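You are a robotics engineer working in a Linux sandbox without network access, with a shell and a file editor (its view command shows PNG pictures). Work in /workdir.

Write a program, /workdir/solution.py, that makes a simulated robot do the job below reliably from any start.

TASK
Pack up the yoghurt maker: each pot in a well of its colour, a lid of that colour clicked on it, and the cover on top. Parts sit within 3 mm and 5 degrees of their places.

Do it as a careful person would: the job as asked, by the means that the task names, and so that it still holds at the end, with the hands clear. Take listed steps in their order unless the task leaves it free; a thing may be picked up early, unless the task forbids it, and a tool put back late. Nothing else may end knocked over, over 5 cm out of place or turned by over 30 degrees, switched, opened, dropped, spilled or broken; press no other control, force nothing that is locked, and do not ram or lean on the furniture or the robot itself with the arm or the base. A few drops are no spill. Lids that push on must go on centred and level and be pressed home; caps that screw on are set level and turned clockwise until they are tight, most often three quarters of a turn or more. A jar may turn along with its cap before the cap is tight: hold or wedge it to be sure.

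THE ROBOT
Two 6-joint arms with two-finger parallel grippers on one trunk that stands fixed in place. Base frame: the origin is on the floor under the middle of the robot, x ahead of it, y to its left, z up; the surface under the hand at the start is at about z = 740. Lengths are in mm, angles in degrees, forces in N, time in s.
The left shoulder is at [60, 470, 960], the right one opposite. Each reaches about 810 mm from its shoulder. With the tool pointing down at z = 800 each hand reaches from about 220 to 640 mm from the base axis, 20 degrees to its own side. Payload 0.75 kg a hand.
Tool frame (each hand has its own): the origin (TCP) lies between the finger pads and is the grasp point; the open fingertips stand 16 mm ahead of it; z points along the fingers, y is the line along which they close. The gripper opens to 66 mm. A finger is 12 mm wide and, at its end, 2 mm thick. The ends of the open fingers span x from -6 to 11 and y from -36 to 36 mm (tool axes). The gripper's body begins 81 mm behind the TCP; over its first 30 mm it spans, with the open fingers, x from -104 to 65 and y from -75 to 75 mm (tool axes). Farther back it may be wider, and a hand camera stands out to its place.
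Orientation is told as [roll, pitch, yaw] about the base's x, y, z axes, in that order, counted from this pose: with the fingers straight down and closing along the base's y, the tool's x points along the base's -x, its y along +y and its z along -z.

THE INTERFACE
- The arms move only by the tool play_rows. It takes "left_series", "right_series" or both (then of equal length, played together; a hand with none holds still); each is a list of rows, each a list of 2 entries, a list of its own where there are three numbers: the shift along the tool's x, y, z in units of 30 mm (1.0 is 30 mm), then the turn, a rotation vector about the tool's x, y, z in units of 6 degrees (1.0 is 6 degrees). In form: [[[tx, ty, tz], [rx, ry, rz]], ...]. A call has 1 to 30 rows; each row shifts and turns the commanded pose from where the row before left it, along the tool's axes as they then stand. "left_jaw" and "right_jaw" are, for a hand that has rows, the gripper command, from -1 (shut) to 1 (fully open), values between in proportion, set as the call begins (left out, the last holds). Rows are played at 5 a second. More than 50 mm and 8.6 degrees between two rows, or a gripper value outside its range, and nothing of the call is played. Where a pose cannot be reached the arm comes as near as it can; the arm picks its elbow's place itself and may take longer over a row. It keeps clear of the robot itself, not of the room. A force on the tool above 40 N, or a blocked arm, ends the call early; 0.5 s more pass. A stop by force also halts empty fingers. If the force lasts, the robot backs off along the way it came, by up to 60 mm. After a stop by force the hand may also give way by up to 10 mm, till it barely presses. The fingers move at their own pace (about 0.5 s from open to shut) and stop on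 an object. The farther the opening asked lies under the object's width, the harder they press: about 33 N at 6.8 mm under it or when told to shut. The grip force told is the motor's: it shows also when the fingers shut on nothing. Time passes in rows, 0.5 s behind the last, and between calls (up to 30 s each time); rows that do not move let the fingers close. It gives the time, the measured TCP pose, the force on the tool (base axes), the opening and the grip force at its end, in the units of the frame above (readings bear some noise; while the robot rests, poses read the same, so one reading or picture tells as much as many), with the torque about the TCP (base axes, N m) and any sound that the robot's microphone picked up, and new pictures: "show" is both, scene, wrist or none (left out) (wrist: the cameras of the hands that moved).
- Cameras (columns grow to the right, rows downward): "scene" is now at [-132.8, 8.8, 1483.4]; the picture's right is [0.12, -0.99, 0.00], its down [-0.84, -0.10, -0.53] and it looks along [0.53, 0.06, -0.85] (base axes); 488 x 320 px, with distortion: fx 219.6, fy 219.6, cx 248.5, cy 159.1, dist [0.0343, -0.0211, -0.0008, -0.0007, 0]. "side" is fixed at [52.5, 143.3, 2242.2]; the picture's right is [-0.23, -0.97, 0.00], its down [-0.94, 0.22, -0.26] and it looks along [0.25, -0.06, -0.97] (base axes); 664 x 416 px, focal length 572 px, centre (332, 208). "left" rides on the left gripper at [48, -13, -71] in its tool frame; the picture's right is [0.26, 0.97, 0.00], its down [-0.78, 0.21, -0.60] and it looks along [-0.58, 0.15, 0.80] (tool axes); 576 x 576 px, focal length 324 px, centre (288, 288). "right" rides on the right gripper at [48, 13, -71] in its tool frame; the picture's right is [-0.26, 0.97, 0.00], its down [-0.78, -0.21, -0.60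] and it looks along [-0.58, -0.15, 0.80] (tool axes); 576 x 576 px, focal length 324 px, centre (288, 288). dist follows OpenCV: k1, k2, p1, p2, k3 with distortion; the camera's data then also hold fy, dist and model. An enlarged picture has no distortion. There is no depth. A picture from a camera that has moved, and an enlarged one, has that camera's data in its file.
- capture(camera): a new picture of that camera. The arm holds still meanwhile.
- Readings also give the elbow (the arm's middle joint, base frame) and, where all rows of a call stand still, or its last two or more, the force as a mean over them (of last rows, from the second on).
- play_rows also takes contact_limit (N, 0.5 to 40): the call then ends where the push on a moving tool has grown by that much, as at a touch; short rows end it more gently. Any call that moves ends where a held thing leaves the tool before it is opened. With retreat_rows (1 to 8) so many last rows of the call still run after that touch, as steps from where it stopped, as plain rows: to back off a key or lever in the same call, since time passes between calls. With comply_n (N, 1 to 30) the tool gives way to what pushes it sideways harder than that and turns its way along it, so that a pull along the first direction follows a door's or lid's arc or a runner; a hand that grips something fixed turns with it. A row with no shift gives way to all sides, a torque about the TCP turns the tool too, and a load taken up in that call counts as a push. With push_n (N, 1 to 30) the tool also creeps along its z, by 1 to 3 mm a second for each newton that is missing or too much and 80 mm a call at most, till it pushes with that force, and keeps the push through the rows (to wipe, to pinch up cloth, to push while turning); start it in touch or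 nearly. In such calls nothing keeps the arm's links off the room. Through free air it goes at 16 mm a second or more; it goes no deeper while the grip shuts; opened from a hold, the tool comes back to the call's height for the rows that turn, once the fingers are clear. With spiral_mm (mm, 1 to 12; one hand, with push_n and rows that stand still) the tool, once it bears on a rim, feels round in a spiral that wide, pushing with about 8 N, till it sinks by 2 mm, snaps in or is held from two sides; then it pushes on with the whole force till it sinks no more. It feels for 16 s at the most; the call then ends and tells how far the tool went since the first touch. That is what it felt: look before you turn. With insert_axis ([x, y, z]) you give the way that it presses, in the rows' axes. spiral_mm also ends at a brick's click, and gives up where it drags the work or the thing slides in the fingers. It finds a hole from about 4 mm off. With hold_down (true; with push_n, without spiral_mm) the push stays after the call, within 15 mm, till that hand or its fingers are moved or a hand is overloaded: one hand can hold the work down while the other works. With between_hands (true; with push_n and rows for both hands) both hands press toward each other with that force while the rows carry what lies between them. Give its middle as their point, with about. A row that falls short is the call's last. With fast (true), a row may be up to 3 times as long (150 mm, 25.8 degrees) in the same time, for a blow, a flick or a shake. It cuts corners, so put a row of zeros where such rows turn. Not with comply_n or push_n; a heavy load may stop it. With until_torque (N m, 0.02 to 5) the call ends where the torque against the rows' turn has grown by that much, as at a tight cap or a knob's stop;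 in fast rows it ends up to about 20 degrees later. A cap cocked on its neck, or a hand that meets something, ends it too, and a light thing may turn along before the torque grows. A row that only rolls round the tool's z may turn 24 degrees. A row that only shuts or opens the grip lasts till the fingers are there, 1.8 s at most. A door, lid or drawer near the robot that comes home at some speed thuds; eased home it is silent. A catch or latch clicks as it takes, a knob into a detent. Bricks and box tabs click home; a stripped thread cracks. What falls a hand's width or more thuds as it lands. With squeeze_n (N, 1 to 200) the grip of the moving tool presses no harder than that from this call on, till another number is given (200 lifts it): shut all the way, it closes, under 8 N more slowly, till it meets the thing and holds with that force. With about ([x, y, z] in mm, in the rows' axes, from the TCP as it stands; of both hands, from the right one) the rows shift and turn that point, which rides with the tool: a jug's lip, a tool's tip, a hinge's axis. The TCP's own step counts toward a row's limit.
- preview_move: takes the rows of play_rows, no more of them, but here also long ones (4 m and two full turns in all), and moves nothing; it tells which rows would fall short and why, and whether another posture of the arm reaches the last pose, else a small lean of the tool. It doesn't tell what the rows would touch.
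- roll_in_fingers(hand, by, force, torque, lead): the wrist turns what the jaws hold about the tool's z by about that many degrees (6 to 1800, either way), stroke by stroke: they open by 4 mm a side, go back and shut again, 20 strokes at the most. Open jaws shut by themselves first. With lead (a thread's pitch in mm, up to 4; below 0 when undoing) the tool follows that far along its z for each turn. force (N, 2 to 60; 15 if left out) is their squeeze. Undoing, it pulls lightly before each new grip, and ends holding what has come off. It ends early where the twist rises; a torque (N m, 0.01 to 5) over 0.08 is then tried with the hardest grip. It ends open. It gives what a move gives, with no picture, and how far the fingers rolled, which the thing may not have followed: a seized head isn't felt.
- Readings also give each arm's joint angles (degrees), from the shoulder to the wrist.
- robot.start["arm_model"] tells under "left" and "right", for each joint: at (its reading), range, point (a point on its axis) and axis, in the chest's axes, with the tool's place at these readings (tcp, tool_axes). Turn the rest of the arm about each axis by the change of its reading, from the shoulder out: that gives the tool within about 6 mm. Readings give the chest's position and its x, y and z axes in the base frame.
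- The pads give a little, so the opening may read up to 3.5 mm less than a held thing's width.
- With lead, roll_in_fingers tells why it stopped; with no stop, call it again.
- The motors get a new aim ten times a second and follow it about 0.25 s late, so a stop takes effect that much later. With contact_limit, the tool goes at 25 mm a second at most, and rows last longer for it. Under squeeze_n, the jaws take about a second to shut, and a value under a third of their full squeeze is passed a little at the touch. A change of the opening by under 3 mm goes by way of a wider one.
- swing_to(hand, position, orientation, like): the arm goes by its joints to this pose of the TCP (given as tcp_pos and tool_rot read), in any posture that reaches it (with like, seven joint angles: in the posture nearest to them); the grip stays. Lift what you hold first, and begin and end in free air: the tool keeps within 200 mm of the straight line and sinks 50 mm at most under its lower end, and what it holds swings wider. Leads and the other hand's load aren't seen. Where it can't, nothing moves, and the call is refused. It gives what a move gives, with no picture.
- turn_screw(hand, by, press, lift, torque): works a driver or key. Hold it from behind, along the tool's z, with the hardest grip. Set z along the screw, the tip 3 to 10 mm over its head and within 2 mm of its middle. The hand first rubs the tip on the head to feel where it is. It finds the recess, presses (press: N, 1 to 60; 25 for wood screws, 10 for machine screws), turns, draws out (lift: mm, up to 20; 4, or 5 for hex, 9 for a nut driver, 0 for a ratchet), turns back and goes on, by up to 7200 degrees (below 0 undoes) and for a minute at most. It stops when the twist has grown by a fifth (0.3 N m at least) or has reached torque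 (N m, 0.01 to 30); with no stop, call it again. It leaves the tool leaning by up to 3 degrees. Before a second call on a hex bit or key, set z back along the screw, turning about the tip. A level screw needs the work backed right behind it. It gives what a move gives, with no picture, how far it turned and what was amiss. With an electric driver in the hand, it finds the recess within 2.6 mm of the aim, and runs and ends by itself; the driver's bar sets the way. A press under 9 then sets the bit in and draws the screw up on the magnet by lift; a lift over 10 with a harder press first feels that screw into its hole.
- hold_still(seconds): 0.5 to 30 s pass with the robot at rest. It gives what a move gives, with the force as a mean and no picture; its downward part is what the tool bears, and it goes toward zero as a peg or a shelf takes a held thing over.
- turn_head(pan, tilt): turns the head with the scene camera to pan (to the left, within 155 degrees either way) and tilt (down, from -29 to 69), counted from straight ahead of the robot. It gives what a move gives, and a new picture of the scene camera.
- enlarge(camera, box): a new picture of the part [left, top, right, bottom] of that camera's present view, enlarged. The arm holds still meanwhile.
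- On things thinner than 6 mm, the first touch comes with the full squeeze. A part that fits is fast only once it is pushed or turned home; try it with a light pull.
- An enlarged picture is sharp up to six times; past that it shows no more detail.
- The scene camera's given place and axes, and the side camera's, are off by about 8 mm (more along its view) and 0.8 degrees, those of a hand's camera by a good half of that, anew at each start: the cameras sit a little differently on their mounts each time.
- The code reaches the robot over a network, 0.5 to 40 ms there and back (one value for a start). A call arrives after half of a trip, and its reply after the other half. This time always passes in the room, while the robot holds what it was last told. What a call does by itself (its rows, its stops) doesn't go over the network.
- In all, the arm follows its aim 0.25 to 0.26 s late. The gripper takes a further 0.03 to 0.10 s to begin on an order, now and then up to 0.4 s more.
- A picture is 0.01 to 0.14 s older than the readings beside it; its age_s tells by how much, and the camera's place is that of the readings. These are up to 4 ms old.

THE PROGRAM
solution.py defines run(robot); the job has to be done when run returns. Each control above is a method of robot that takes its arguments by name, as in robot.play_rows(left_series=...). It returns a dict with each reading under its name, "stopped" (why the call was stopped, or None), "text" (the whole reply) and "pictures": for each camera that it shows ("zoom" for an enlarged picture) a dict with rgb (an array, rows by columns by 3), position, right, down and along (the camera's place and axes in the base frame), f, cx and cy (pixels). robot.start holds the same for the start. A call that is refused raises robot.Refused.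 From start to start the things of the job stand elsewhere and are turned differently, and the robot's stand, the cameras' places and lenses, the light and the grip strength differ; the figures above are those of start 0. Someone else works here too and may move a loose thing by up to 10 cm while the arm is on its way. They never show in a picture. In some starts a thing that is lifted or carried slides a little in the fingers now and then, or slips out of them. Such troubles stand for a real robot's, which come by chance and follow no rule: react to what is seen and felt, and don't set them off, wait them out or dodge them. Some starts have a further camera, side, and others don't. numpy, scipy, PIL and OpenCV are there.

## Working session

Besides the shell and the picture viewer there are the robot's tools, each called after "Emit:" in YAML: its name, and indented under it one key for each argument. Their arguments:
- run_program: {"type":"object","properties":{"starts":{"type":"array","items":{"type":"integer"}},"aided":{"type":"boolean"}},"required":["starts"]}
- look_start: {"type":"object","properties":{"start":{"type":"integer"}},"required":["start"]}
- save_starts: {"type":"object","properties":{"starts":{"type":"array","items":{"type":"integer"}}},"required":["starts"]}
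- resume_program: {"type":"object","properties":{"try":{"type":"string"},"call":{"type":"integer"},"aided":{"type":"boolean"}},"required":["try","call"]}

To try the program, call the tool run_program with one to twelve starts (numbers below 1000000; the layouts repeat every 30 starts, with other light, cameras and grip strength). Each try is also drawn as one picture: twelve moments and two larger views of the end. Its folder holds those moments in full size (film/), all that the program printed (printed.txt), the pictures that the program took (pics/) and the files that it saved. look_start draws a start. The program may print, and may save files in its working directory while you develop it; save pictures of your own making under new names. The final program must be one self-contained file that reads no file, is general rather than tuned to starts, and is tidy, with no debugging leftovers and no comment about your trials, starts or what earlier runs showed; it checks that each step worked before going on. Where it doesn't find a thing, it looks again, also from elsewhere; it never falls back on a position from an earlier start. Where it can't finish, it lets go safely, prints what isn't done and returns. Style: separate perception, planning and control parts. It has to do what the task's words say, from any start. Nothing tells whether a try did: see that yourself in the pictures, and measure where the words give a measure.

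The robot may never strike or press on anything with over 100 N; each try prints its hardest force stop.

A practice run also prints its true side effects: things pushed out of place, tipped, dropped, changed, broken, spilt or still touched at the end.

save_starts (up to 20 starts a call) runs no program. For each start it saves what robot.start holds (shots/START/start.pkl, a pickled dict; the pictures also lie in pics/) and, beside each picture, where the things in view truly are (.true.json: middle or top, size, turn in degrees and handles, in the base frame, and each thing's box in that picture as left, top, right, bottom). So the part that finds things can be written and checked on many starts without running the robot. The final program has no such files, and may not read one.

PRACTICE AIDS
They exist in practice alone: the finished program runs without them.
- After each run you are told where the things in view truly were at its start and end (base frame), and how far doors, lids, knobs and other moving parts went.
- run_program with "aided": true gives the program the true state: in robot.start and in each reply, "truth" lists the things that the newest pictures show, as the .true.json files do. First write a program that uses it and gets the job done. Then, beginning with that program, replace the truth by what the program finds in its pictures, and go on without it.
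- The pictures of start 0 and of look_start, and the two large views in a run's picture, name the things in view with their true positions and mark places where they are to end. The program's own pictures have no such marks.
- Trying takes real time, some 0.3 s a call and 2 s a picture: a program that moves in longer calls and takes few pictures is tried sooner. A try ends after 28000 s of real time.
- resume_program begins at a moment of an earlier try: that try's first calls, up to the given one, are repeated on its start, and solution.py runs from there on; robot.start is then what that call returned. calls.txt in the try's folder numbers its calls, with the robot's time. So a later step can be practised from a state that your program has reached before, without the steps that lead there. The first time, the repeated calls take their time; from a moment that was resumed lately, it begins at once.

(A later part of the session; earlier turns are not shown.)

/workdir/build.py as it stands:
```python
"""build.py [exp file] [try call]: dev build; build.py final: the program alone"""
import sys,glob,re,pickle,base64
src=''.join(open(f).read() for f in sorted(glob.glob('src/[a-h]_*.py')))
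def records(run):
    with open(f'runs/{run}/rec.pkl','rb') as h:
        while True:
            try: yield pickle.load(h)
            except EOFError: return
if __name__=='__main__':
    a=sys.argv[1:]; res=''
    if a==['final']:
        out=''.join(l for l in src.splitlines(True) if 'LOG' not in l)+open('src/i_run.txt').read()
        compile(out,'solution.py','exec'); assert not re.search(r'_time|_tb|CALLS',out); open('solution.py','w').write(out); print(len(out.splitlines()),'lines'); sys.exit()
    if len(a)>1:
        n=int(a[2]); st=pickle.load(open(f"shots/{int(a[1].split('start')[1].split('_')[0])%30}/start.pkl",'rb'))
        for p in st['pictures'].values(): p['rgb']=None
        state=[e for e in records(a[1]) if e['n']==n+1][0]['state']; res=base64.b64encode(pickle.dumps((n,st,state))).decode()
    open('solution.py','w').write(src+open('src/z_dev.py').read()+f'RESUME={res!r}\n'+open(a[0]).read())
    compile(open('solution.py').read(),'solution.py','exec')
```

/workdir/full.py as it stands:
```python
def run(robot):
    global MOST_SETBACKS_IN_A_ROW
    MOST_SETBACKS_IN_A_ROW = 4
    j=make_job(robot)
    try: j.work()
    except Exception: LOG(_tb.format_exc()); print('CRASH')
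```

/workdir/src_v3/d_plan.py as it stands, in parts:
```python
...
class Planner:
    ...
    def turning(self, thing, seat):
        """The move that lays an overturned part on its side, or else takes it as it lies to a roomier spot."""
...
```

View /workdir/views/a.png

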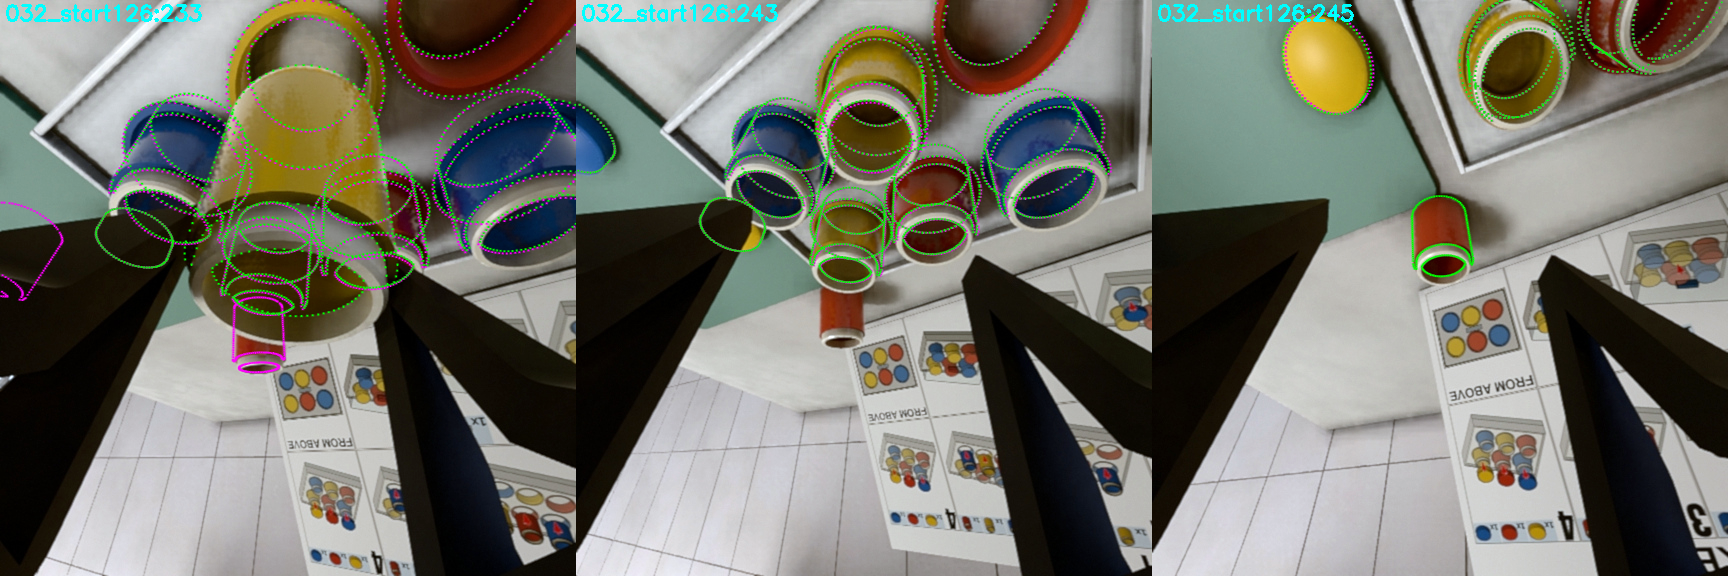

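```bash
cd /workdir && python build.py full.py
cat tools/s.py | head -30
```

```text
"""s.py [glob]: only the unusual lines of the logs of a batch"""
import sys,glob,re
g=sys.argv[1] if sys.argv[1:] else sorted(glob.glob('runs/*'))[-1][5:8]
nums=lambda s:[float(x) for x in re.findall(r'-?\d+\.?\d*',s)]
for run in sorted(glob.glob(f'runs/*{g}*')):
    print('==',run[5:]); move=None; hot=0
    for l in open(run+'/log.txt'):
        l=re.sub(r' +',' ',l.rstrip()); w=l.split(); k=w[1] if len(w)>1 else ''; v=nums(l)[1:]; odd=False
        if k=='MOVE': move=l; kind=w[4] if w[3]!='cover' else 'cover'; odd=hot>0; hot=max(hot-1,0)
        elif k=='SETBACK': odd=True; hot=1
        elif k in('left','right') and 'cal' in l: odd=v[0]<5
        elif k=='left': odd='False' in l or max(abs(v[3]),abs(v[4]),abs(v[5]))>2.6
        elif k=='gap': odd=max(map(abs,v[1:3]))>3 or abs(v[3])>4 or v[-1]>15
        elif k=='in': odd=max(map(abs,v[:6]))>3 or v[7]<.5
        elif k=='look': odd=hot or 'LOST' in l or re.search('UNSEEN (?!base)',l) or v[0]>3 or any(abs(x)>22 for b in re.findall(r'\[(.*?)\]',l) for x in nums(b))
        elif k=='settled': odd=v[0]>6 or max(abs(v[1]),abs(v[2]))>1.3
        elif k=='enter': odd=v[2]>(21.5 if kind=='pot' else 7)
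        elif k=='floor': odd=abs(v[2])>2.5
        elif k=='pressed': odd='False' in l
        elif k=='cover': odd=max(map(abs,v))>1.5
        elif 'things' in l: odd=v[0]!=13
        else: odd=True
        if odd:
            if move and k not in('END',): print(move[:110])
            if k!='MOVE': print(l[:170])
            move=None
```

Emit:
run_program:
  starts: [130,131,132,133,134,135,136,137,138,139,140,141]

```text
start 130: the program ran to its end; ended at 655 s after 351 calls; force stops 0; side effects: none; picture: runs/033_start130/film.png
truly, at the start (base frame, mm): yoghurt maker base middle [471.0, 386.0, 767.0], turned -89.0 degrees; yoghurt pot middle [688.0, 70.0, 774.0], turned 161.0 degrees; yoghurt pot middle [455.0, -23.0, 782.0], turned 128.0 degrees; yoghurt pot middle [611.0, 170.0, 779.0], turned -5.0 degrees; yoghurt pot middle [361.0, -6.0, 782.0], turned 103.0 degrees; yoghurt pot middle [610.0, 75.0, 780.0], turned 105.0 degrees; yoghurt pot middle [456.0, 66.0, 782.0], turned -104.0 degrees; clear cover middle [558.0, 714.0, 790.0], turned -173.0 degrees; pot lid middle [344.0, 670.0, 756.0], turned -90.0 degrees; pot lid middle [321.0, 288.0, 748.0], turned -21.0 degrees; pot lid middle [344.0, 762.0, 756.0], turned -90.0 degrees; pot lid middle [374.0, 181.0, 756.0], turned 166.0 degrees; pot lid middle [357.0, -160.0, 748.0], turned 103.0 degrees; pot lid middle [391.0, 898.0, 748.0], turned -10.0 degrees; parts board middle [449.0, 90.0, 744.0], turned -90.0 degrees; yoghurt maker leaflet middle [787.0, 368.0, 873.0], turned -94.0 degrees
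truly, at the end (base frame, mm): yoghurt maker base middle [471.0, 386.0, 767.0], turned -89.0 degrees; yoghurt pot middle [433.0, 456.0, 796.0], turned -117.0 degrees; yoghurt pot middle [432.0, 386.0, 796.0], turned 135.0 degrees; yoghurt pot middle [433.0, 316.0, 796.0], turned -47.0 degrees; yoghurt pot middle [509.0, 457.0, 796.0], turned 109.0 degrees; yoghurt pot middle [510.0, 386.0, 796.0], turned 23.0 degrees; yoghurt pot middle [511.0, 317.0, 796.0], turned -66.0 degrees; clear cover middle [470.0, 386.0, 828.0], turned 91.0 degrees; pot lid middle [510.0, 386.0, 830.0], turned -157.0 degrees; pot lid middle [511.0, 317.0, 830.0], turned -74.0 degrees; pot lid middle [509.0, 457.0, 830.0], turned -168.0 degrees; pot lid middle [433.0, 316.0, 830.0], turned -174.0 degrees; pot lid middle [433.0, 456.0, 830.0], turned 87.0 degrees; pot lid middle [432.0, 386.0, 830.0], turned -46.0 degrees

start 131: the program ran to its end; ended at 680 s after 377 calls; force stops 0; side effects: none; picture: runs/033_start131/film.png
truly, at the start (base frame, mm): yoghurt maker base middle [457.0, 228.0, 767.0], turned -89.0 degrees; yoghurt pot middle [398.0, -280.0, 774.0], turned 120.0 degrees; yoghurt pot middle [658.0, -93.0, 774.0], turned -103.0 degrees; yoghurt pot middle [620.0, 114.0, 774.0], turned -139.0 degrees; yoghurt pot middle [380.0, 49.0, 782.0], turned 96.0 degrees; yoghurt pot middle [302.0, 160.0, 774.0], turned -6.0 degrees; yoghurt pot middle [525.0, 49.0, 782.0], turned 177.0 degrees; clear cover middle [516.0, 606.0, 789.0], turned 91.0 degrees; pot lid middle [370.0, 806.0, 748.0], turned -25.0 degrees; pot lid middle [416.0, -31.0, 756.0], turned -160.0 degrees; pot lid middle [431.0, 404.0, 756.0], turned 87.0 degrees; pot lid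 middle [501.0, -39.0, 756.0], turned -19.0 degrees; pot lid middle [331.0, -161.0, 756.0], turned 176.0 degrees; pot lid middle [352.0, 418.0, 756.0], turned -88.0 degrees; parts board middle [449.0, -60.0, 744.0], turned -90.0 degrees; parts board middle [453.0, 514.0, 744.0], turned -88.0 degrees
truly, at the end (base frame, mm): yoghurt maker base middle [457.0, 228.0, 767.0], turned -89.0 degrees; yoghurt pot middle [417.0, 297.0, 796.0], turned 114.0 degrees; yoghurt pot middle [418.0, 228.0, 796.0], turned -89.0 degrees; yoghurt pot middle [495.0, 299.0, 796.0], turned -158.0 degrees; yoghurt pot middle [418.0, 158.0, 796.0], turned 117.0 degrees; yoghurt pot middle [496.0, 229.0, 796.0], turned -3.0 degrees; yoghurt pot middle [498.0, 158.0, 796.0], turned -176.0 degrees; clear cover middle [457.0, 229.0, 828.0], turned -89.0 degrees; pot lid middle [496.0, 229.0, 830.0], turned -61.0 degrees; pot lid middle [418.0, 228.0, 830.0], turned -140.0 degrees; pot lid middle [418.0, 158.0, 830.0], turned 105.0 degrees; pot lid middle [495.0, 299.0, 830.0], turned -1.0 degrees; pot lid middle [417.0, 297.0, 830.0], turned -174.0 degrees; pot lid middle [498.0, 158.0, 830.0], turned -103.0 degrees; parts board middle [453.0, 514.0, 744.0], turned -88.0 degrees

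start 132: the program ran to its end; ended at 786 s after 418 calls; force stops 0; side effects: none; picture: runs/033_start132/film.png
truly, at the start (base frame, mm): yoghurt maker base middle [508.0, 57.0, 767.0], turned 173.0 degrees; yoghurt pot middle [539.0, -371.0, 779.0], turned -31.0 degrees; yoghurt pot middle [521.0, -232.0, 782.0], turned -134.0 degrees; yoghurt pot middle [321.0, 59.0, 774.0], turned 66.0 degrees; yoghurt pot middle [538.0, -458.0, 774.0], turned -101.0 degrees; yoghurt pot middle [660.0, -340.0, 774.0], turned -161.0 degrees; yoghurt pot middle [579.0, -142.0, 782.0], turned -87.0 degrees; clear cover middle [534.0, 286.0, 789.0], turned 174.0 degrees; pot lid middle [321.0, 175.0, 748.0], turned -10.0 degrees; pot lid middle [432.0, -301.0, 756.0], turned -14.0 degrees; pot lid middle [375.0, 611.0, 748.0], turned 176.0 degrees; pot lid middle [454.0, -102.0, 756.0], turned -76.0 degrees; pot lid middle [321.0, -93.0, 756.0], turned 52.0 degrees; pot lid middle [438.0, 458.0, 756.0], turned 168.0 degrees; parts board middle [449.0, -210.0, 744.0], turned -90.0 degrees; parts board middle [449.0, 370.0, 744.0], turned -90.0 degrees
truly, at the end (base frame, mm): yoghurt maker base middle [508.0, 57.0, 767.0], turned 173.0 degrees; yoghurt pot middle [582.0, 88.0, 796.0], turned 2.0 degrees; yoghurt pot middle [513.0, 95.0, 796.0], turned -99.0 degrees; yoghurt pot middle [573.0, 11.0, 796.0], turned 115.0 degrees; yoghurt pot middle [443.0, 103.0, 796.0], turned 35.0 degrees; yoghurt pot middle [503.0, 19.0, 796.0], turned -126.0 degrees; yoghurt pot middle [434.0, 27.0, 796.0], turned -76.0 degrees; clear cover middle [508.0, 57.0, 828.0], turned 174.0 degrees; pot lid middle [503.0, 19.0, 830.0], turned 53.0 degrees; pot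 lid middle [434.0, 27.0, 830.0], turned 45.0 degrees; pot lid middle [443.0, 103.0, 830.0], turned 129.0 degrees; pot lid middle [573.0, 11.0, 830.0], turned -167.0 degrees; pot lid middle [582.0, 88.0, 830.0], turned 70.0 degrees; pot lid middle [513.0, 95.0, 830.0], turned 161.0 degrees
Setback: the blue pot is not where it was.

start 133: the program ran to its end; ended at 834 s after 450 calls; force stops 0; side effects: none; picture: runs/033_start133/film.png
truly, at the start (base frame, mm): yoghurt maker base middle [471.0, 79.0, 767.0], turned -90.0 degrees; yoghurt pot middle [449.0, -302.0, 782.0], turned -90.0 degrees; yoghurt pot middle [319.0, -263.0, 782.0], turned 152.0 degrees; yoghurt pot middle [449.0, -118.0, 782.0], turned -90.0 degrees; yoghurt pot middle [608.0, -366.0, 778.0], turned -116.0 degrees; yoghurt pot middle [465.0, -215.0, 782.0], turned 7.0 degrees; yoghurt pot middle [636.0, -89.0, 774.0], turned -15.0 degrees; clear cover middle [497.0, 370.0, 790.0], turned -90.0 degrees; pot lid middle [331.0, 392.0, 756.0], turned -35.0 degrees; pot lid middle [351.0, -148.0, 756.0], turned -33.0 degrees; pot lid middle [329.0, 494.0, 756.0], turned 134.0 degrees; pot lid middle [418.0, -435.0, 748.0], turned 149.0 degrees; pot lid middle [648.0, -271.0, 748.0], turned -135.0 degrees; pot lid middle [353.0, 261.0, 756.0], turned 157.0 degrees; parts board middle [449.0, -210.0, 744.0], turned -90.0 degrees; parts board middle [449.0, 370.0, 744.0], turned -90.0 degrees
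truly, at the end (base frame, mm): yoghurt maker base middle [471.0, 79.0, 767.0], turned -90.0 degrees; yoghurt pot middle [431.0, 149.0, 796.0], turned -94.0 degrees; yoghurt pot middle [432.0, 78.0, 796.0], turned 99.0 degrees; yoghurt pot middle [432.0, 9.0, 796.0], turned -80.0 degrees; yoghurt pot middle [509.0, 149.0, 796.0], turned -123.0 degrees; yoghurt pot middle [510.0, 80.0, 796.0], turned 4.0 degrees; yoghurt pot middle [510.0, 10.0, 796.0], turned -1.0 degrees; clear cover middle [470.0, 79.0, 828.0], turned -90.0 degrees; pot lid middle [510.0, 80.0, 830.0], turned -50.0 degrees; pot lid middle [510.0, 10.0, 830.0], turned -13.0 degrees; pot lid middle [432.0, 9.0, 830.0], turned 127.0 degrees; pot lid middle [509.0, 149.0, 830.0], turned 130.0 degrees; pot lid middle [431.0, 149.0, 830.0], turned -60.0 degrees; pot lid middle [432.0, 78.0, 830.0], turned 136.0 degrees

start 134: the program ran to its end; ended at 837 s after 438 calls; force stops 0; side effects: none; picture: runs/033_start134/film.png
truly, at the start (base frame, mm): yoghurt maker base middle [469.0, 80.0, 767.0], turned -90.0 degrees; yoghurt pot middle [534.0, -105.0, 782.0], turned 155.0 degrees; yoghurt pot middle [621.0, 71.0, 774.0], turned 161.0 degrees; yoghurt pot middle [579.0, -197.0, 782.0], turned -2.0 degrees; yoghurt pot middle [467.0, -220.0, 782.0], turned -160.0 degrees; yoghurt pot middle [621.0, -101.0, 774.0], turned 116.0 degrees; yoghurt pot middle [322.0, -5.0, 774.0], turned 77.0 degrees; clear cover middle [566.0, 437.0, 788.0], turned 82.0 degrees; pot lid middle [347.0, 374.0, 756.0], turned -93.0 degrees; pot lid middle [317.0, 93.0, 748.0], turned 36.0 degrees; pot lid middle [364.0, 504.0, 756.0], turned 178.0 degrees; pot lid middle [653.0, -469.0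, 748.0], turned 74.0 degrees; pot lid middle [390.0, -352.0, 756.0], turned 20.0 degrees; pot lid middle [628.0, 152.0, 748.0], turned -96.0 degrees; parts board middle [449.0, -210.0, 744.0], turned -90.0 degrees; parts board middle [452.0, 369.0, 744.0], turned -93.0 degrees
truly, at the end (base frame, mm): yoghurt maker base middle [469.0, 80.0, 767.0], turned -90.0 degrees; yoghurt pot middle [508.0, 80.0, 796.0], turned -172.0 degrees; yoghurt pot middle [430.0, 79.0, 796.0], turned 161.0 degrees; yoghurt pot middle [509.0, 150.0, 796.0], turned 7.0 degrees; yoghurt pot middle [431.0, 10.0, 796.0], turned -138.0 degrees; yoghurt pot middle [429.0, 149.0, 796.0], turned 113.0 degrees; yoghurt pot middle [509.0, 10.0, 796.0], turned 83.0 degrees; clear cover middle [470.0, 80.0, 828.0], turned -90.0 degrees; pot lid middle [508.0, 80.0, 830.0], turned -145.0 degrees; pot lid middle [509.0, 10.0, 830.0], turned 38.0 degrees; pot lid middle [431.0, 10.0, 830.0], turned 110.0 degrees; pot lid middle [509.0, 150.0, 830.0], turned 117.0 degrees; pot lid middle [429.0, 149.0, 830.0], turned -167.0 degrees; pot lid middle [430.0, 79.0, 830.0], turned -103.0 degrees

start 135: the program ran to its end; ended at 884 s after 490 calls; force stops 0; side effects: none; picture: runs/033_start135/film.png
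truly, at the start (base frame, mm): yoghurt maker base middle [581.0, 225.0, 767.0], turned -93.0 degrees; yoghurt pot middle [695.0, -98.0, 774.0], turned -148.0 degrees; yoghurt pot middle [525.0, 34.0, 782.0], turned -115.0 degrees; yoghurt pot middle [508.0, -158.0, 782.0], turned 27.0 degrees; yoghurt pot middle [594.0, -152.0, 782.0], turned -90.0 degrees; yoghurt pot middle [377.0, 155.0, 774.0], turned -153.0 degrees; yoghurt pot middle [420.0, -191.0, 782.0], turned -110.0 degrees; clear cover middle [607.0, 582.0, 789.0], turned -94.0 degrees; pot lid middle [379.0, 304.0, 748.0], turned -67.0 degrees; pot lid middle [441.0, 38.0, 756.0], turned -108.0 degrees; pot lid middle [385.0, 616.0, 756.0], turned 115.0 degrees; pot lid middle [428.0, -72.0, 756.0], turned -110.0 degrees; pot lid middle [679.0, -266.0, 748.0], turned 139.0 degrees; pot lid middle [401.0, 516.0, 756.0], turned -166.0 degrees; parts board middle [499.0, -60.0, 744.0], turned -90.0 degrees
truly, at the end (base frame, mm): yoghurt maker base middle [581.0, 225.0, 767.0], turned -93.0 degrees; yoghurt pot middle [547.0, 297.0, 796.0], turned -137.0 degrees; yoghurt pot middle [616.0, 152.0, 796.0], turned -101.0 degrees; yoghurt pot middle [625.0, 292.0, 796.0], turned 57.0 degrees; yoghurt pot middle [539.0, 157.0, 796.0], turned -27.0 degrees; yoghurt pot middle [619.0, 223.0, 796.0], turned -153.0 degrees; yoghurt pot middle [543.0, 227.0, 796.0], turned -10.0 degrees; clear cover middle [580.0, 226.0, 828.0], turned 87.0 degrees; pot lid middle [619.0, 223.0, 830.0], turned -109.0 degrees; pot lid middle [616.0, 152.0, 830.0], turned -99.0 degrees; pot lid middle [625.0, 292.0, 830.0], turned 63.0 degrees; pot lid middle [539.0, 157.0, 830.0], turned -85.0 degrees; pot lid middle [547.0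, 297.0, 830.0], turned -146.0 degrees; pot lid middle [543.0, 227.0, 830.0], turned 148.0 degrees
Setback: the red lid is not where it was.

start 136: the program ran to its end; ended at 771 s after 421 calls; force stops 0; side effects: none; picture: runs/033_start136/film.png
truly, at the start (base frame, mm): yoghurt maker base middle [495.0, 253.0, 767.0], turned -176.0 degrees; yoghurt pot middle [314.0, 169.0, 774.0], turned 138.0 degrees; yoghurt pot middle [614.0, -83.0, 779.0], turned -106.0 degrees; yoghurt pot middle [503.0, 78.0, 782.0], turned 121.0 degrees; yoghurt pot middle [625.0, 59.0, 774.0], turned -135.0 degrees; yoghurt pot middle [525.0, -209.0, 780.0], turned 154.0 degrees; yoghurt pot middle [514.0, -89.0, 782.0], turned 96.0 degrees; clear cover middle [526.0, 512.0, 790.0], turned 72.0 degrees; pot lid middle [338.0, 440.0, 756.0], turned 141.0 degrees; pot lid middle [307.0, 16.0, 756.0], turned 91.0 degrees; pot lid middle [299.0, 627.0, 756.0], turned 87.0 degrees; pot lid middle [404.0, 34.0, 756.0], turned 145.0 degrees; pot lid middle [371.0, -294.0, 748.0], turned -12.0 degrees; pot lid middle [310.0, 325.0, 748.0], turned -79.0 degrees; parts board middle [445.0, -57.0, 744.0], turned -89.0 degrees; yoghurt maker leaflet middle [787.0, 216.0, 873.0], turned -90.0 degrees
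truly, at the end (base frame, mm): yoghurt maker base middle [495.0, 253.0, 767.0], turned -176.0 degrees; yoghurt pot middle [562.0, 297.0, 796.0], turned 149.0 degrees; yoghurt pot middle [428.0, 208.0, 796.0], turned -76.0 degrees; yoghurt pot middle [567.0, 219.0, 796.0], turned 136.0 degrees; yoghurt pot middle [422.0, 286.0, 796.0], turned -43.0 degrees; yoghurt pot middle [498.0, 215.0, 796.0], turned 101.0 degrees; yoghurt pot middle [492.0, 291.0, 796.0], turned 127.0 degrees; clear cover middle [495.0, 253.0, 828.0], turned 4.0 degrees; pot lid middle [562.0, 297.0, 830.0], turned 117.0 degrees; pot lid middle [492.0, 291.0, 830.0], turned 130.0 degrees; pot lid middle [422.0, 286.0, 830.0], turned 66.0 degrees; pot lid middle [567.0, 219.0, 830.0], turned 170.0 degrees; pot lid middle [498.0, 215.0, 830.0], turned 3.0 degrees; pot lid middle [428.0, 208.0, 830.0], turned -144.0 degrees; parts board middle [434.0, 522.0, 744.0], turned -91.0 degrees

start 137: the program ran to its end; ended at 854 s after 473 calls; force stops 0; side effects: none; picture: runs/033_start137/film.png
truly, at the start (base frame, mm): yoghurt maker base middle [469.0, 80.0, 767.0], turned -90.0 degrees; yoghurt pot middle [521.0, -421.0, 774.0], turned -159.0 degrees; yoghurt pot middle [700.0, -361.0, 774.0], turned 82.0 degrees; yoghurt pot middle [303.0, 65.0, 774.0], turned -73.0 degrees; yoghurt pot middle [455.0, -209.0, 782.0], turned 26.0 degrees; yoghurt pot middle [572.0, -219.0, 782.0], turned 42.0 degrees; yoghurt pot middle [618.0, -69.0, 774.0], turned -103.0 degrees; clear cover middle [540.0, 440.0, 788.0], turned -71.0 degrees; pot lid middle [307.0, 371.0, 756.0], turned 22.0 degrees; pot lid middle [333.0, -152.0, 756.0], turned -178.0 degrees; pot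 lid middle [363.0, 460.0, 756.0], turned 160.0 degrees; pot lid middle [372.0, -464.0, 748.0], turned -9.0 degrees; pot lid middle [312.0, -273.0, 756.0], turned -156.0 degrees; pot lid middle [311.0, 253.0, 756.0], turned 150.0 degrees; parts board middle [449.0, -210.0, 744.0], turned -90.0 degrees
truly, at the end (base frame, mm): yoghurt maker base middle [469.0, 80.0, 767.0], turned -90.0 degrees; yoghurt pot middle [430.0, 150.0, 796.0], turned -93.0 degrees; yoghurt pot middle [508.0, 10.0, 796.0], turned 133.0 degrees; yoghurt pot middle [430.0, 9.0, 796.0], turned -66.0 degrees; yoghurt pot middle [507.0, 150.0, 796.0], turned 51.0 degrees; yoghurt pot middle [508.0, 81.0, 796.0], turned 92.0 degrees; yoghurt pot middle [430.0, 81.0, 796.0], turned -81.0 degrees; clear cover middle [468.0, 81.0, 828.0], turned -90.0 degrees; pot lid middle [508.0, 81.0, 830.0], turned 84.0 degrees; pot lid middle [508.0, 10.0, 830.0], turned -155.0 degrees; pot lid middle [430.0, 9.0, 830.0], turned 111.0 degrees; pot lid middle [507.0, 150.0, 830.0], turned 59.0 degrees; pot lid middle [430.0, 150.0, 830.0], turned -60.0 degrees; pot lid middle [430.0, 81.0, 830.0], turned 144.0 degrees; parts board middle [435.0, 366.0, 744.0], turned -91.0 degrees

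start 138: the program ran to its end; ended at 890 s after 456 calls; force stops 0; side effects: none; picture: runs/033_start138/film.png
truly, at the start (base frame, mm): yoghurt maker base middle [519.0, 230.0, 767.0], turned -90.0 degrees; yoghurt pot middle [624.0, 21.0, 782.0], turned -172.0 degrees; yoghurt pot middle [638.0, -60.0, 780.0], turned -4.0 degrees; yoghurt pot middle [665.0, 155.0, 774.0], turned 107.0 degrees; yoghurt pot middle [642.0, -193.0, 779.0], turned 119.0 degrees; yoghurt pot middle [348.0, 180.0, 774.0], turned 82.0 degrees; yoghurt pot middle [524.0, -6.0, 782.0], turned 112.0 degrees; clear cover middle [580.0, 612.0, 789.0], turned 19.0 degrees; pot lid middle [374.0, 518.0, 756.0], turned 145.0 degrees; pot lid middle [356.0, 88.0, 754.0], turned -121.0 degrees; pot lid middle [398.0, 421.0, 756.0], turned -139.0 degrees; pot lid middle [409.0, -62.0, 756.0], turned -26.0 degrees; pot lid middle [381.0, -202.0, 754.0], turned 101.0 degrees; pot lid middle [668.0, 265.0, 748.0], turned -102.0 degrees; parts board middle [481.0, -50.0, 744.0], turned -91.0 degrees
truly, at the end (base frame, mm): yoghurt maker base middle [519.0, 230.0, 767.0], turned -90.0 degrees; yoghurt pot middle [479.0, 300.0, 796.0], turned 134.0 degrees; yoghurt pot middle [479.0, 230.0, 796.0], turned 95.0 degrees; yoghurt pot middle [480.0, 159.0, 796.0], turned 118.0 degrees; yoghurt pot middle [557.0, 300.0, 796.0], turned -171.0 degrees; yoghurt pot middle [557.0, 230.0, 796.0], turned 82.0 degrees; yoghurt pot middle [558.0, 160.0, 796.0], turned 126.0 degrees; clear cover middle [518.0, 230.0, 828.0], turned -90.0 degrees; pot lid middle [557.0, 230.0, 830.0], turned 121.0 degrees; pot lid middle [558.0, 160.0, 830.0], turned -130.0 degrees; pot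 lid middle [557.0, 300.0, 830.0], turned -173.0 degrees; pot lid middle [480.0, 159.0, 830.0], turned -6.0 degrees; pot lid middle [479.0, 300.0, 830.0], turned 7.0 degrees; pot lid middle [479.0, 230.0, 830.0], turned -123.0 degrees
Setback: the blue lid does not sit in its place.

start 139: the program ran to its end; ended at 750 s after 411 calls; force stops 0; side effects: none; picture: runs/033_start139/film.png
truly, at the start (base frame, mm): yoghurt maker base middle [470.0, 77.0, 767.0], turned -91.0 degrees; yoghurt pot middle [397.0, -513.0, 774.0], turned -139.0 degrees; yoghurt pot middle [620.0, 108.0, 774.0], turned -36.0 degrees; yoghurt pot middle [419.0, -148.0, 782.0], turned 175.0 degrees; yoghurt pot middle [519.0, -453.0, 774.0], turned 10.0 degrees; yoghurt pot middle [635.0, -77.0, 774.0], turned -173.0 degrees; yoghurt pot middle [726.0, -262.0, 774.0], turned -36.0 degrees; clear cover middle [516.0, 356.0, 790.0], turned -72.0 degrees; pot lid middle [331.0, 383.0, 756.0], turned 68.0 degrees; pot lid middle [334.0, -133.0, 756.0], turned 5.0 degrees; pot lid middle [380.0, 633.0, 748.0], turned -19.0 degrees; pot lid middle [346.0, -221.0, 756.0], turned 1.0 degrees; pot lid middle [504.0, -124.0, 756.0], turned -145.0 degrees; pot lid middle [308.0, 238.0, 753.0], turned 14.0 degrees; parts board middle [449.0, -210.0, 744.0], turned -90.0 degrees; parts board middle [447.0, 370.0, 744.0], turned -92.0 degrees
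truly, at the end (base frame, mm): yoghurt maker base middle [470.0, 77.0, 767.0], turned -91.0 degrees; yoghurt pot middle [433.0, 148.0, 796.0], turned -92.0 degrees; yoghurt pot middle [508.0, 6.0, 796.0], turned -47.0 degrees; yoghurt pot middle [431.0, 7.0, 796.0], turned -173.0 degrees; yoghurt pot middle [510.0, 147.0, 796.0], turned 60.0 degrees; yoghurt pot middle [509.0, 76.0, 796.0], turned -156.0 degrees; yoghurt pot middle [431.0, 78.0, 796.0], turned 12.0 degrees; clear cover middle [469.0, 78.0, 828.0], turned -91.0 degrees; pot lid middle [509.0, 76.0, 830.0], turned -26.0 degrees; pot lid middle [508.0, 6.0, 830.0], turned 23.0 degrees; pot lid middle [510.0, 147.0, 830.0], turned -32.0 degrees; pot lid middle [431.0, 7.0, 830.0], turned 42.0 degrees; pot lid middle [433.0, 148.0, 830.0], turned 160.0 degrees; pot lid middle [431.0, 78.0, 830.0], turned 51.0 degrees

start 140: the program ran to its end; ended at 867 s after 457 calls; force stops 0; side effects: none; picture: runs/033_start140/film.png
truly, at the start (base frame, mm): yoghurt maker base middle [456.0, 232.0, 767.0], turned -84.0 degrees; yoghurt pot middle [718.0, -151.0, 774.0], turned -73.0 degrees; yoghurt pot middle [472.0, 20.0, 782.0], turned 150.0 degrees; yoghurt pot middle [613.0, 45.0, 779.0], turned 79.0 degrees; yoghurt pot middle [459.0, -113.0, 782.0], turned -64.0 degrees; yoghurt pot middle [690.0, -65.0, 774.0], turned 73.0 degrees; yoghurt pot middle [623.0, 178.0, 774.0], turned -161.0 degrees; clear cover middle [513.0, 567.0, 790.0], turned -112.0 degrees; pot lid middle [344.0, 520.0, 756.0], turned -90.0 degrees; pot lid middle [345.0, -8.0, 756.0], turned -178.0 degrees; pot lid middle [312.0, 618.0, 756.0], turned 165.0 degrees; pot lid middle [343.0, -223.0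, 752.0], turned 174.0 degrees; pot lid middle [485.0, -232.0, 748.0], turned -152.0 degrees; pot lid middle [344.0, 428.0, 756.0], turned -90.0 degrees; parts board middle [449.0, -60.0, 744.0], turned -90.0 degrees; parts board middle [449.0, 520.0, 744.0], turned -90.0 degrees
truly, at the end (base frame, mm): yoghurt maker base middle [456.0, 231.0, 767.0], turned -84.0 degrees; yoghurt pot middle [495.0, 235.0, 796.0], turned -79.0 degrees; yoghurt pot middle [502.0, 166.0, 796.0], turned 163.0 degrees; yoghurt pot middle [486.0, 305.0, 796.0], turned -2.0 degrees; yoghurt pot middle [425.0, 158.0, 796.0], turned -27.0 degrees; yoghurt pot middle [409.0, 297.0, 796.0], turned 161.0 degrees; yoghurt pot middle [417.0, 227.0, 796.0], turned -157.0 degrees; clear cover middle [455.0, 231.0, 828.0], turned 96.0 degrees; pot lid middle [495.0, 235.0, 830.0], turned -108.0 degrees; pot lid middle [502.0, 166.0, 830.0], turned -153.0 degrees; pot lid middle [425.0, 158.0, 830.0], turned 115.0 degrees; pot lid middle [486.0, 305.0, 830.0], turned -89.0 degrees; pot lid middle [409.0, 297.0, 830.0], turned -150.0 degrees; pot lid middle [417.0, 227.0, 830.0], turned -126.0 degrees; parts board middle [449.0, 520.0, 744.0], turned -90.0 degrees
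Setback: the base is not where it was.

start 141: the program ran to its end; ended at 956 s after 531 calls; force stops 0; side effects: none; picture: runs/033_start141/film.png
truly, at the start (base frame, mm): yoghurt maker base middle [519.0, 130.0, 767.0], turned -90.0 degrees; yoghurt pot middle [499.0, -252.0, 782.0], turned -90.0 degrees; yoghurt pot middle [762.0, -261.0, 774.0], turned 66.0 degrees; yoghurt pot middle [599.0, -382.0, 774.0], turned -43.0 degrees; yoghurt pot middle [594.0, -252.0, 782.0], turned -90.0 degrees; yoghurt pot middle [368.0, -115.0, 782.0], turned 165.0 degrees; yoghurt pot middle [687.0, -160.0, 774.0], turned 61.0 degrees; clear cover middle [550.0, 412.0, 790.0], turned -91.0 degrees; pot lid middle [403.0, 316.0, 756.0], turned 82.0 degrees; pot lid middle [492.0, -85.0, 756.0], turned -174.0 degrees; pot lid middle [397.0, 480.0, 756.0], turned -178.0 degrees; pot lid middle [531.0, -163.0, 756.0], turned 175.0 degrees; pot lid middle [381.0, -316.0, 753.0], turned 175.0 degrees; pot lid middle [365.0, 93.0, 748.0], turned -65.0 degrees; parts board middle [499.0, -160.0, 744.0], turned -90.0 degrees
truly, at the end (base frame, mm): yoghurt maker base middle [519.0, 130.0, 767.0], turned -90.0 degrees; yoghurt pot middle [480.0, 201.0, 796.0], turned -51.0 degrees; yoghurt pot middle [479.0, 130.0, 796.0], turned 96.0 degrees; yoghurt pot middle [558.0, 200.0, 796.0], turned -83.0 degrees; yoghurt pot middle [480.0, 60.0, 796.0], turned -61.0 degrees; yoghurt pot middle [558.0, 130.0, 796.0], turned -167.0 degrees; yoghurt pot middle [557.0, 60.0, 796.0], turned 103.0 degrees; clear cover middle [518.0, 131.0, 828.0], turned -90.0 degrees; pot lid middle [558.0, 130.0, 830.0], turned 62.0 degrees; pot lid middle [479.0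, 130.0, 830.0], turned -146.0 degrees; pot lid middle [480.0, 60.0, 830.0], turned 137.0 degrees; pot lid middle [558.0, 200.0, 830.0], turned -159.0 degrees; pot lid middle [480.0, 201.0, 830.0], turned 168.0 degrees; pot lid middle [557.0, 60.0, 830.0], turned -74.0 degrees
```

```bash
cd /workdir && sed -i "s/        elif k=='pressed': odd/        elif k=='lids': odd=any(abs(x)>3.5 for x in v)\n        elif k=='pressed': odd/; s/re.search('UNSEEN (?!base)',l) or/(re.search('UNSEEN (?!base)',l) and l.count(' lid')<5) or/" tools/s.py && ./S 033 | cut -c1-170
```

```text
== 033_start130
 60 MOVE left red pot 1 False 6.73 40.00
 68 gap 52.50 [-0.03 -0.72 -0.29] [593.66 77.43 743.25] 15.32
292 MOVE left red lid 5 False 6.91 35.00
308 enter [ 1.66 -1.26 7.87]
351 END []
== 033_start131
213 MOVE left yellow lid 0 False 1.65 -0.00
227 enter [ 1.62 -1.22 7.29]
346 MOVE left cover None False 0.87 -0.00
357 in hand [ 0.14 0.99 -0.39 -4.03 0.12 3.9 ] (0.74 0.82) 13.20
377 END []
== 033_start132
 39 MOVE right blue pot 2 False 4.83 35.00
 44 look 4.7s 1 LOST blue pot UNSEEN blue pot
 44 SETBACK the blue pot is not where it was
 50 look 1.4s 6 blue pot [-18.8 -49.6 -0.7]
 50 MOVE left blue pot 2 False 4.89 35.00
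225 MOVE right blue lid 2 False 7.19 40.00
241 enter [0.68 1.64 7.51]
298 MOVE left yellow lid 4 False 2.00 7.00
315 enter [ 1.37 -2.58 9.23]
319 pressed 14 [-1.38 -0.54 5.04] False
353 MOVE left blue lid 3 False 2.53 -0.00
375 pressed 14 [-0.38 -1.1 3.89] False
386 MOVE left cover None False 1.41 20.00
412 cover [-0.04 -0.14 0.34 1.81 1.11 -0.93]
418 END []
== 033_start133
 38 12 things
 46 survey [] 1
 48 MOVE right yellow pot 0 False 3.52 35.00
 67 floor [1.45 1.95 2.84]
418 MOVE left cover None False 1.09 7.00
427 lids [[1.4, 0.5, 1.3], [4.3, 0.8, -4.3]]
450 END []
== 033_start134
244 MOVE left red lid 1 False 3.04 7.00
262 enter [ 2.04 -2.11 9.87]
280 MOVE left blue lid 3 False 3.45 7.00
296 enter [ 1.3 -2.67 7.66]
375 MOVE right red lid 5 False 9.12 40.00
384 gap 55.40 [-0.35 -0.21 -0.68] [ 385.88 -354.47 746.19] 15.13
438 END []
== 033_start135
 67 MOVE left red pot 1 False 1.09 15.00
 82 floor [ 2.08 -2.19 2.75]
221 MOVE right red pot None ([410. 170. 740.] 0.00) 7.53 47.50
232 in hand [ 0.79 1.1 0. 5.53 0.42 -7.15] (0.96 0.76) 52.30
296 MOVE left red lid 1 False 2.99 15.00
301 look 0.2s 0 LOST red lid UNSEEN red lid
301 SETBACK the red lid is not where it was
306 look 0.7s 3 red lid [-25.1 -61.5 -1.7]
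306 MOVE left red lid 1 False 2.92 15.00
315 in hand [ 0.03 -2.6 -0. 0.43 0.11 -4.22] (0.87 0.88) 55.80
328 MOVE left blue lid 2 False 2.08 7.00
344 enter [1.9 0.47 9.12]
361 MOVE left blue lid 3 False 3.22 25.00
377 enter [ 1.2 -1.04 7.81]
459 MOVE left cover None False 2.04 15.00
471 in hand [-0.02 1.26 -0. -1.37 0.11 -6.01] (0.75 0.92) 13.50
484 cover [-0.16 -0.14 0.02 -0.26 -1.54 -0.56]
490 END []
== 033_start136
 85 MOVE right red pot None ([410. -60. 748.] 0.00) 7.19 -10.00
 94 gap 53.00 [ 0.85 -0.21 1.62] [ 527.74 -191.82 743.63] 15.95
421 END []
== 033_start137
174 MOVE right yellow pot 4 False 3.01 30.00
185 in hand [ 0.56 -3.87 0. 3.6 -0.06 0.28] (0.95 0.97) 52.90
190 floor [1.08 1.28 2.78]
290 MOVE left blue lid 3 False 2.61 7.00
305 enter [ 2.06 -2.72 9.28]
473 END []
== 033_start138
 39 11 things
 47 survey [] 2
 92 MOVE right blue pot None ([420. 30. 748.] 0.00) 7.85 35.00
 98 look 0.4s 0 UNSEEN blue pot
104 in hand [ 1.76 -3.02 0.15 9.11 1.61 -11.8 ] (0.90 0.96) 53.50
156 MOVE right yellow pot None ([430. 30. 748.] 0.00) 9.62 57.50
165 gap 53.20 [ 0.4 0.74 -0.85] [633.53 -59.19 747.55] 17.79
200 MOVE left red pot 5 False 8.05 40.00
211 in hand [-0.14 -0.39 -0. 8.21 0.11 -0.66] (0.98 0.78) 52.60
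216 enter [ 0.56 -3.34 23.17]
220 in hand [ 0.14 10.93 0.01 -8.89 0.26 -2.08] (0.98 0.78) 52.60
275 MOVE left blue lid 2 False 1.69 7.00
290 pressed 14 [ 2.79 -2.04 2.16] False
292 pressed 22 [ 2.45 -2.04 1.85] False
303 pushed [ 1.61 -0.03 6.31] False
305 left [-4.63 9.9 61.19 0.92 0.72 3.84] False
305 SETBACK the blue lid does not sit in its place
309 look 0.3s 3
309 MOVE left blue lid 2 False 2.81 -0.00
376 MOVE right red lid None ([420. -40. 748.] 0.00) 8.35 -20.00
387 in hand [ 0.05 -4.93 -0. 0.81 0.39 -0.12] (0.83 0.92) 55.80
456 END []
== 033_start139
107 MOVE right blue pot None ([320. 70. 740.] 0.00) 6.30 15.00
112 look 0.8s 1 blue pot [-45.3 -51.4 4.6]
131 MOVE left blue pot 2 False 0.46 -0.00
151 enter [ 2.86 -2.51 23.93]
161 MOVE right yellow pot 4 False 4.03 35.00
172 in hand [ 0.12 0.92 0. 2.39 -0.05 -22.27] (0.98 0.98) 46.50
231 MOVE left yellow lid 0 False 3.18 25.00
240 in hand [ 0.27 0.14 0. 1.11 0.42 -5.82] (0.85 0.99) 55.70
248 enter [-0.85 -0.4 8.09]
411 END []
== 033_start140
103 MOVE left blue pot 3 False 5.87 40.00
116 look 0.3s 0 LOST base UNSEEN base
116 SETBACK the base is not where it was
118 look 0.0s 0 LOST base
127 look 0.5s 5 LOST base blue pot [ 0.8 -0.2 -1.5]
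130 look 0.6s 3
130 MOVE left blue pot 3 False 1.00 15.00
140 look 9.7s 1 LOST blue pot base [-1.3 -0.3 0.6]
142 look 0.4s 1 LOST blue pot base [-0.3 0.2 0.2]
151 look 15.9s 4 LOST blue pot blue pot [ 0.3 0.7 -0.7]
206 MOVE right red pot None ([480. 30. 748.] 0.00) 14.38 62.50
211 look 0.3s 0 UNSEEN red pot
457 END []
== 033_start141
432 MOVE right red lid None ([ 400. -110. 748.] 0.00) 8.80 -20.00
443 in hand [ 0.08 -3.75 -0. 1.01 0.06 0.93] (0.81 1.00) 56.10
481 MOVE left cover None False 1.51 7.00
491 lids [[1.5, 4.3, -0.3], [1.1, 2.5, 0.2]]
508 cover [ 0.57 -0.4 -0.09 0.8 0.49 7.28]
531 END []
```

```bash
cd /workdir && ls && wc -l src/* && cat build.py
```

```text
B
L
S
build.py
env.sh
exp1.py
exp10.py
exp2.py
exp3.py
exp4.py
exp5.py
exp6.py
exp7.py
exp8.py
exp9.py
full.py
pics
runs
sc1.py
sc2.py
shots
solution.py
src
src_v1
src_v2
src_v3
start0
tools
views
   167 src/a_geometry.py
   229 src/b_shapes.py
   287 src/c_percep.py
   537 src/c_world.py
   331 src/d_plan.py
   202 src/e_control.py
   162 src/f_watch.py
   199 src/g_handle.py
    90 src/h_job.py
     5 src/i_run.txt
    41 src/z_dev.py
  2250 total
"""build.py [exp file] [try call]: dev build; build.py final: the program alone"""
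import sys,glob,re,pickle,base64
src=''.join(open(f).read() for f in sorted(glob.glob('src/[a-h]_*.py')))
def records(run):
    with open(f'runs/{run}/rec.pkl','rb') as h:
        while True:
            try: yield pickle.load(h)
            except EOFError: return
if __name__=='__main__':
    a=sys.argv[1:]; res=''
    if a==['final']:
        out=''.join(l for l in src.splitlines(True) if 'LOG' not in l)+open('src/i_run.txt').read()
        compile(out,'solution.py','exec'); assert not re.search(r'_time|_tb|CALLS',out); open('solution.py','w').write(out); print(len(out.splitlines()),'lines'); sys.exit()
    if len(a)>1:
        n=int(a[2]); st=pickle.load(open(f"shots/{int(a[1].split('start')[1].split('_')[0])%30}/start.pkl",'rb'))
        for p in st['pictures'].values(): p['rgb']=None
        state=[e for e in records(a[1]) if e['n']==n+1][0]['state']; res=base64.b64encode(pickle.dumps((n,st,state))).decode()
    open('solution.py','w').write(src+open('src/z_dev.py').read()+f'RESUME={res!r}\n'+open(a[0]).read())
    compile(open('solution.py').read(),'solution.py','exec')
```

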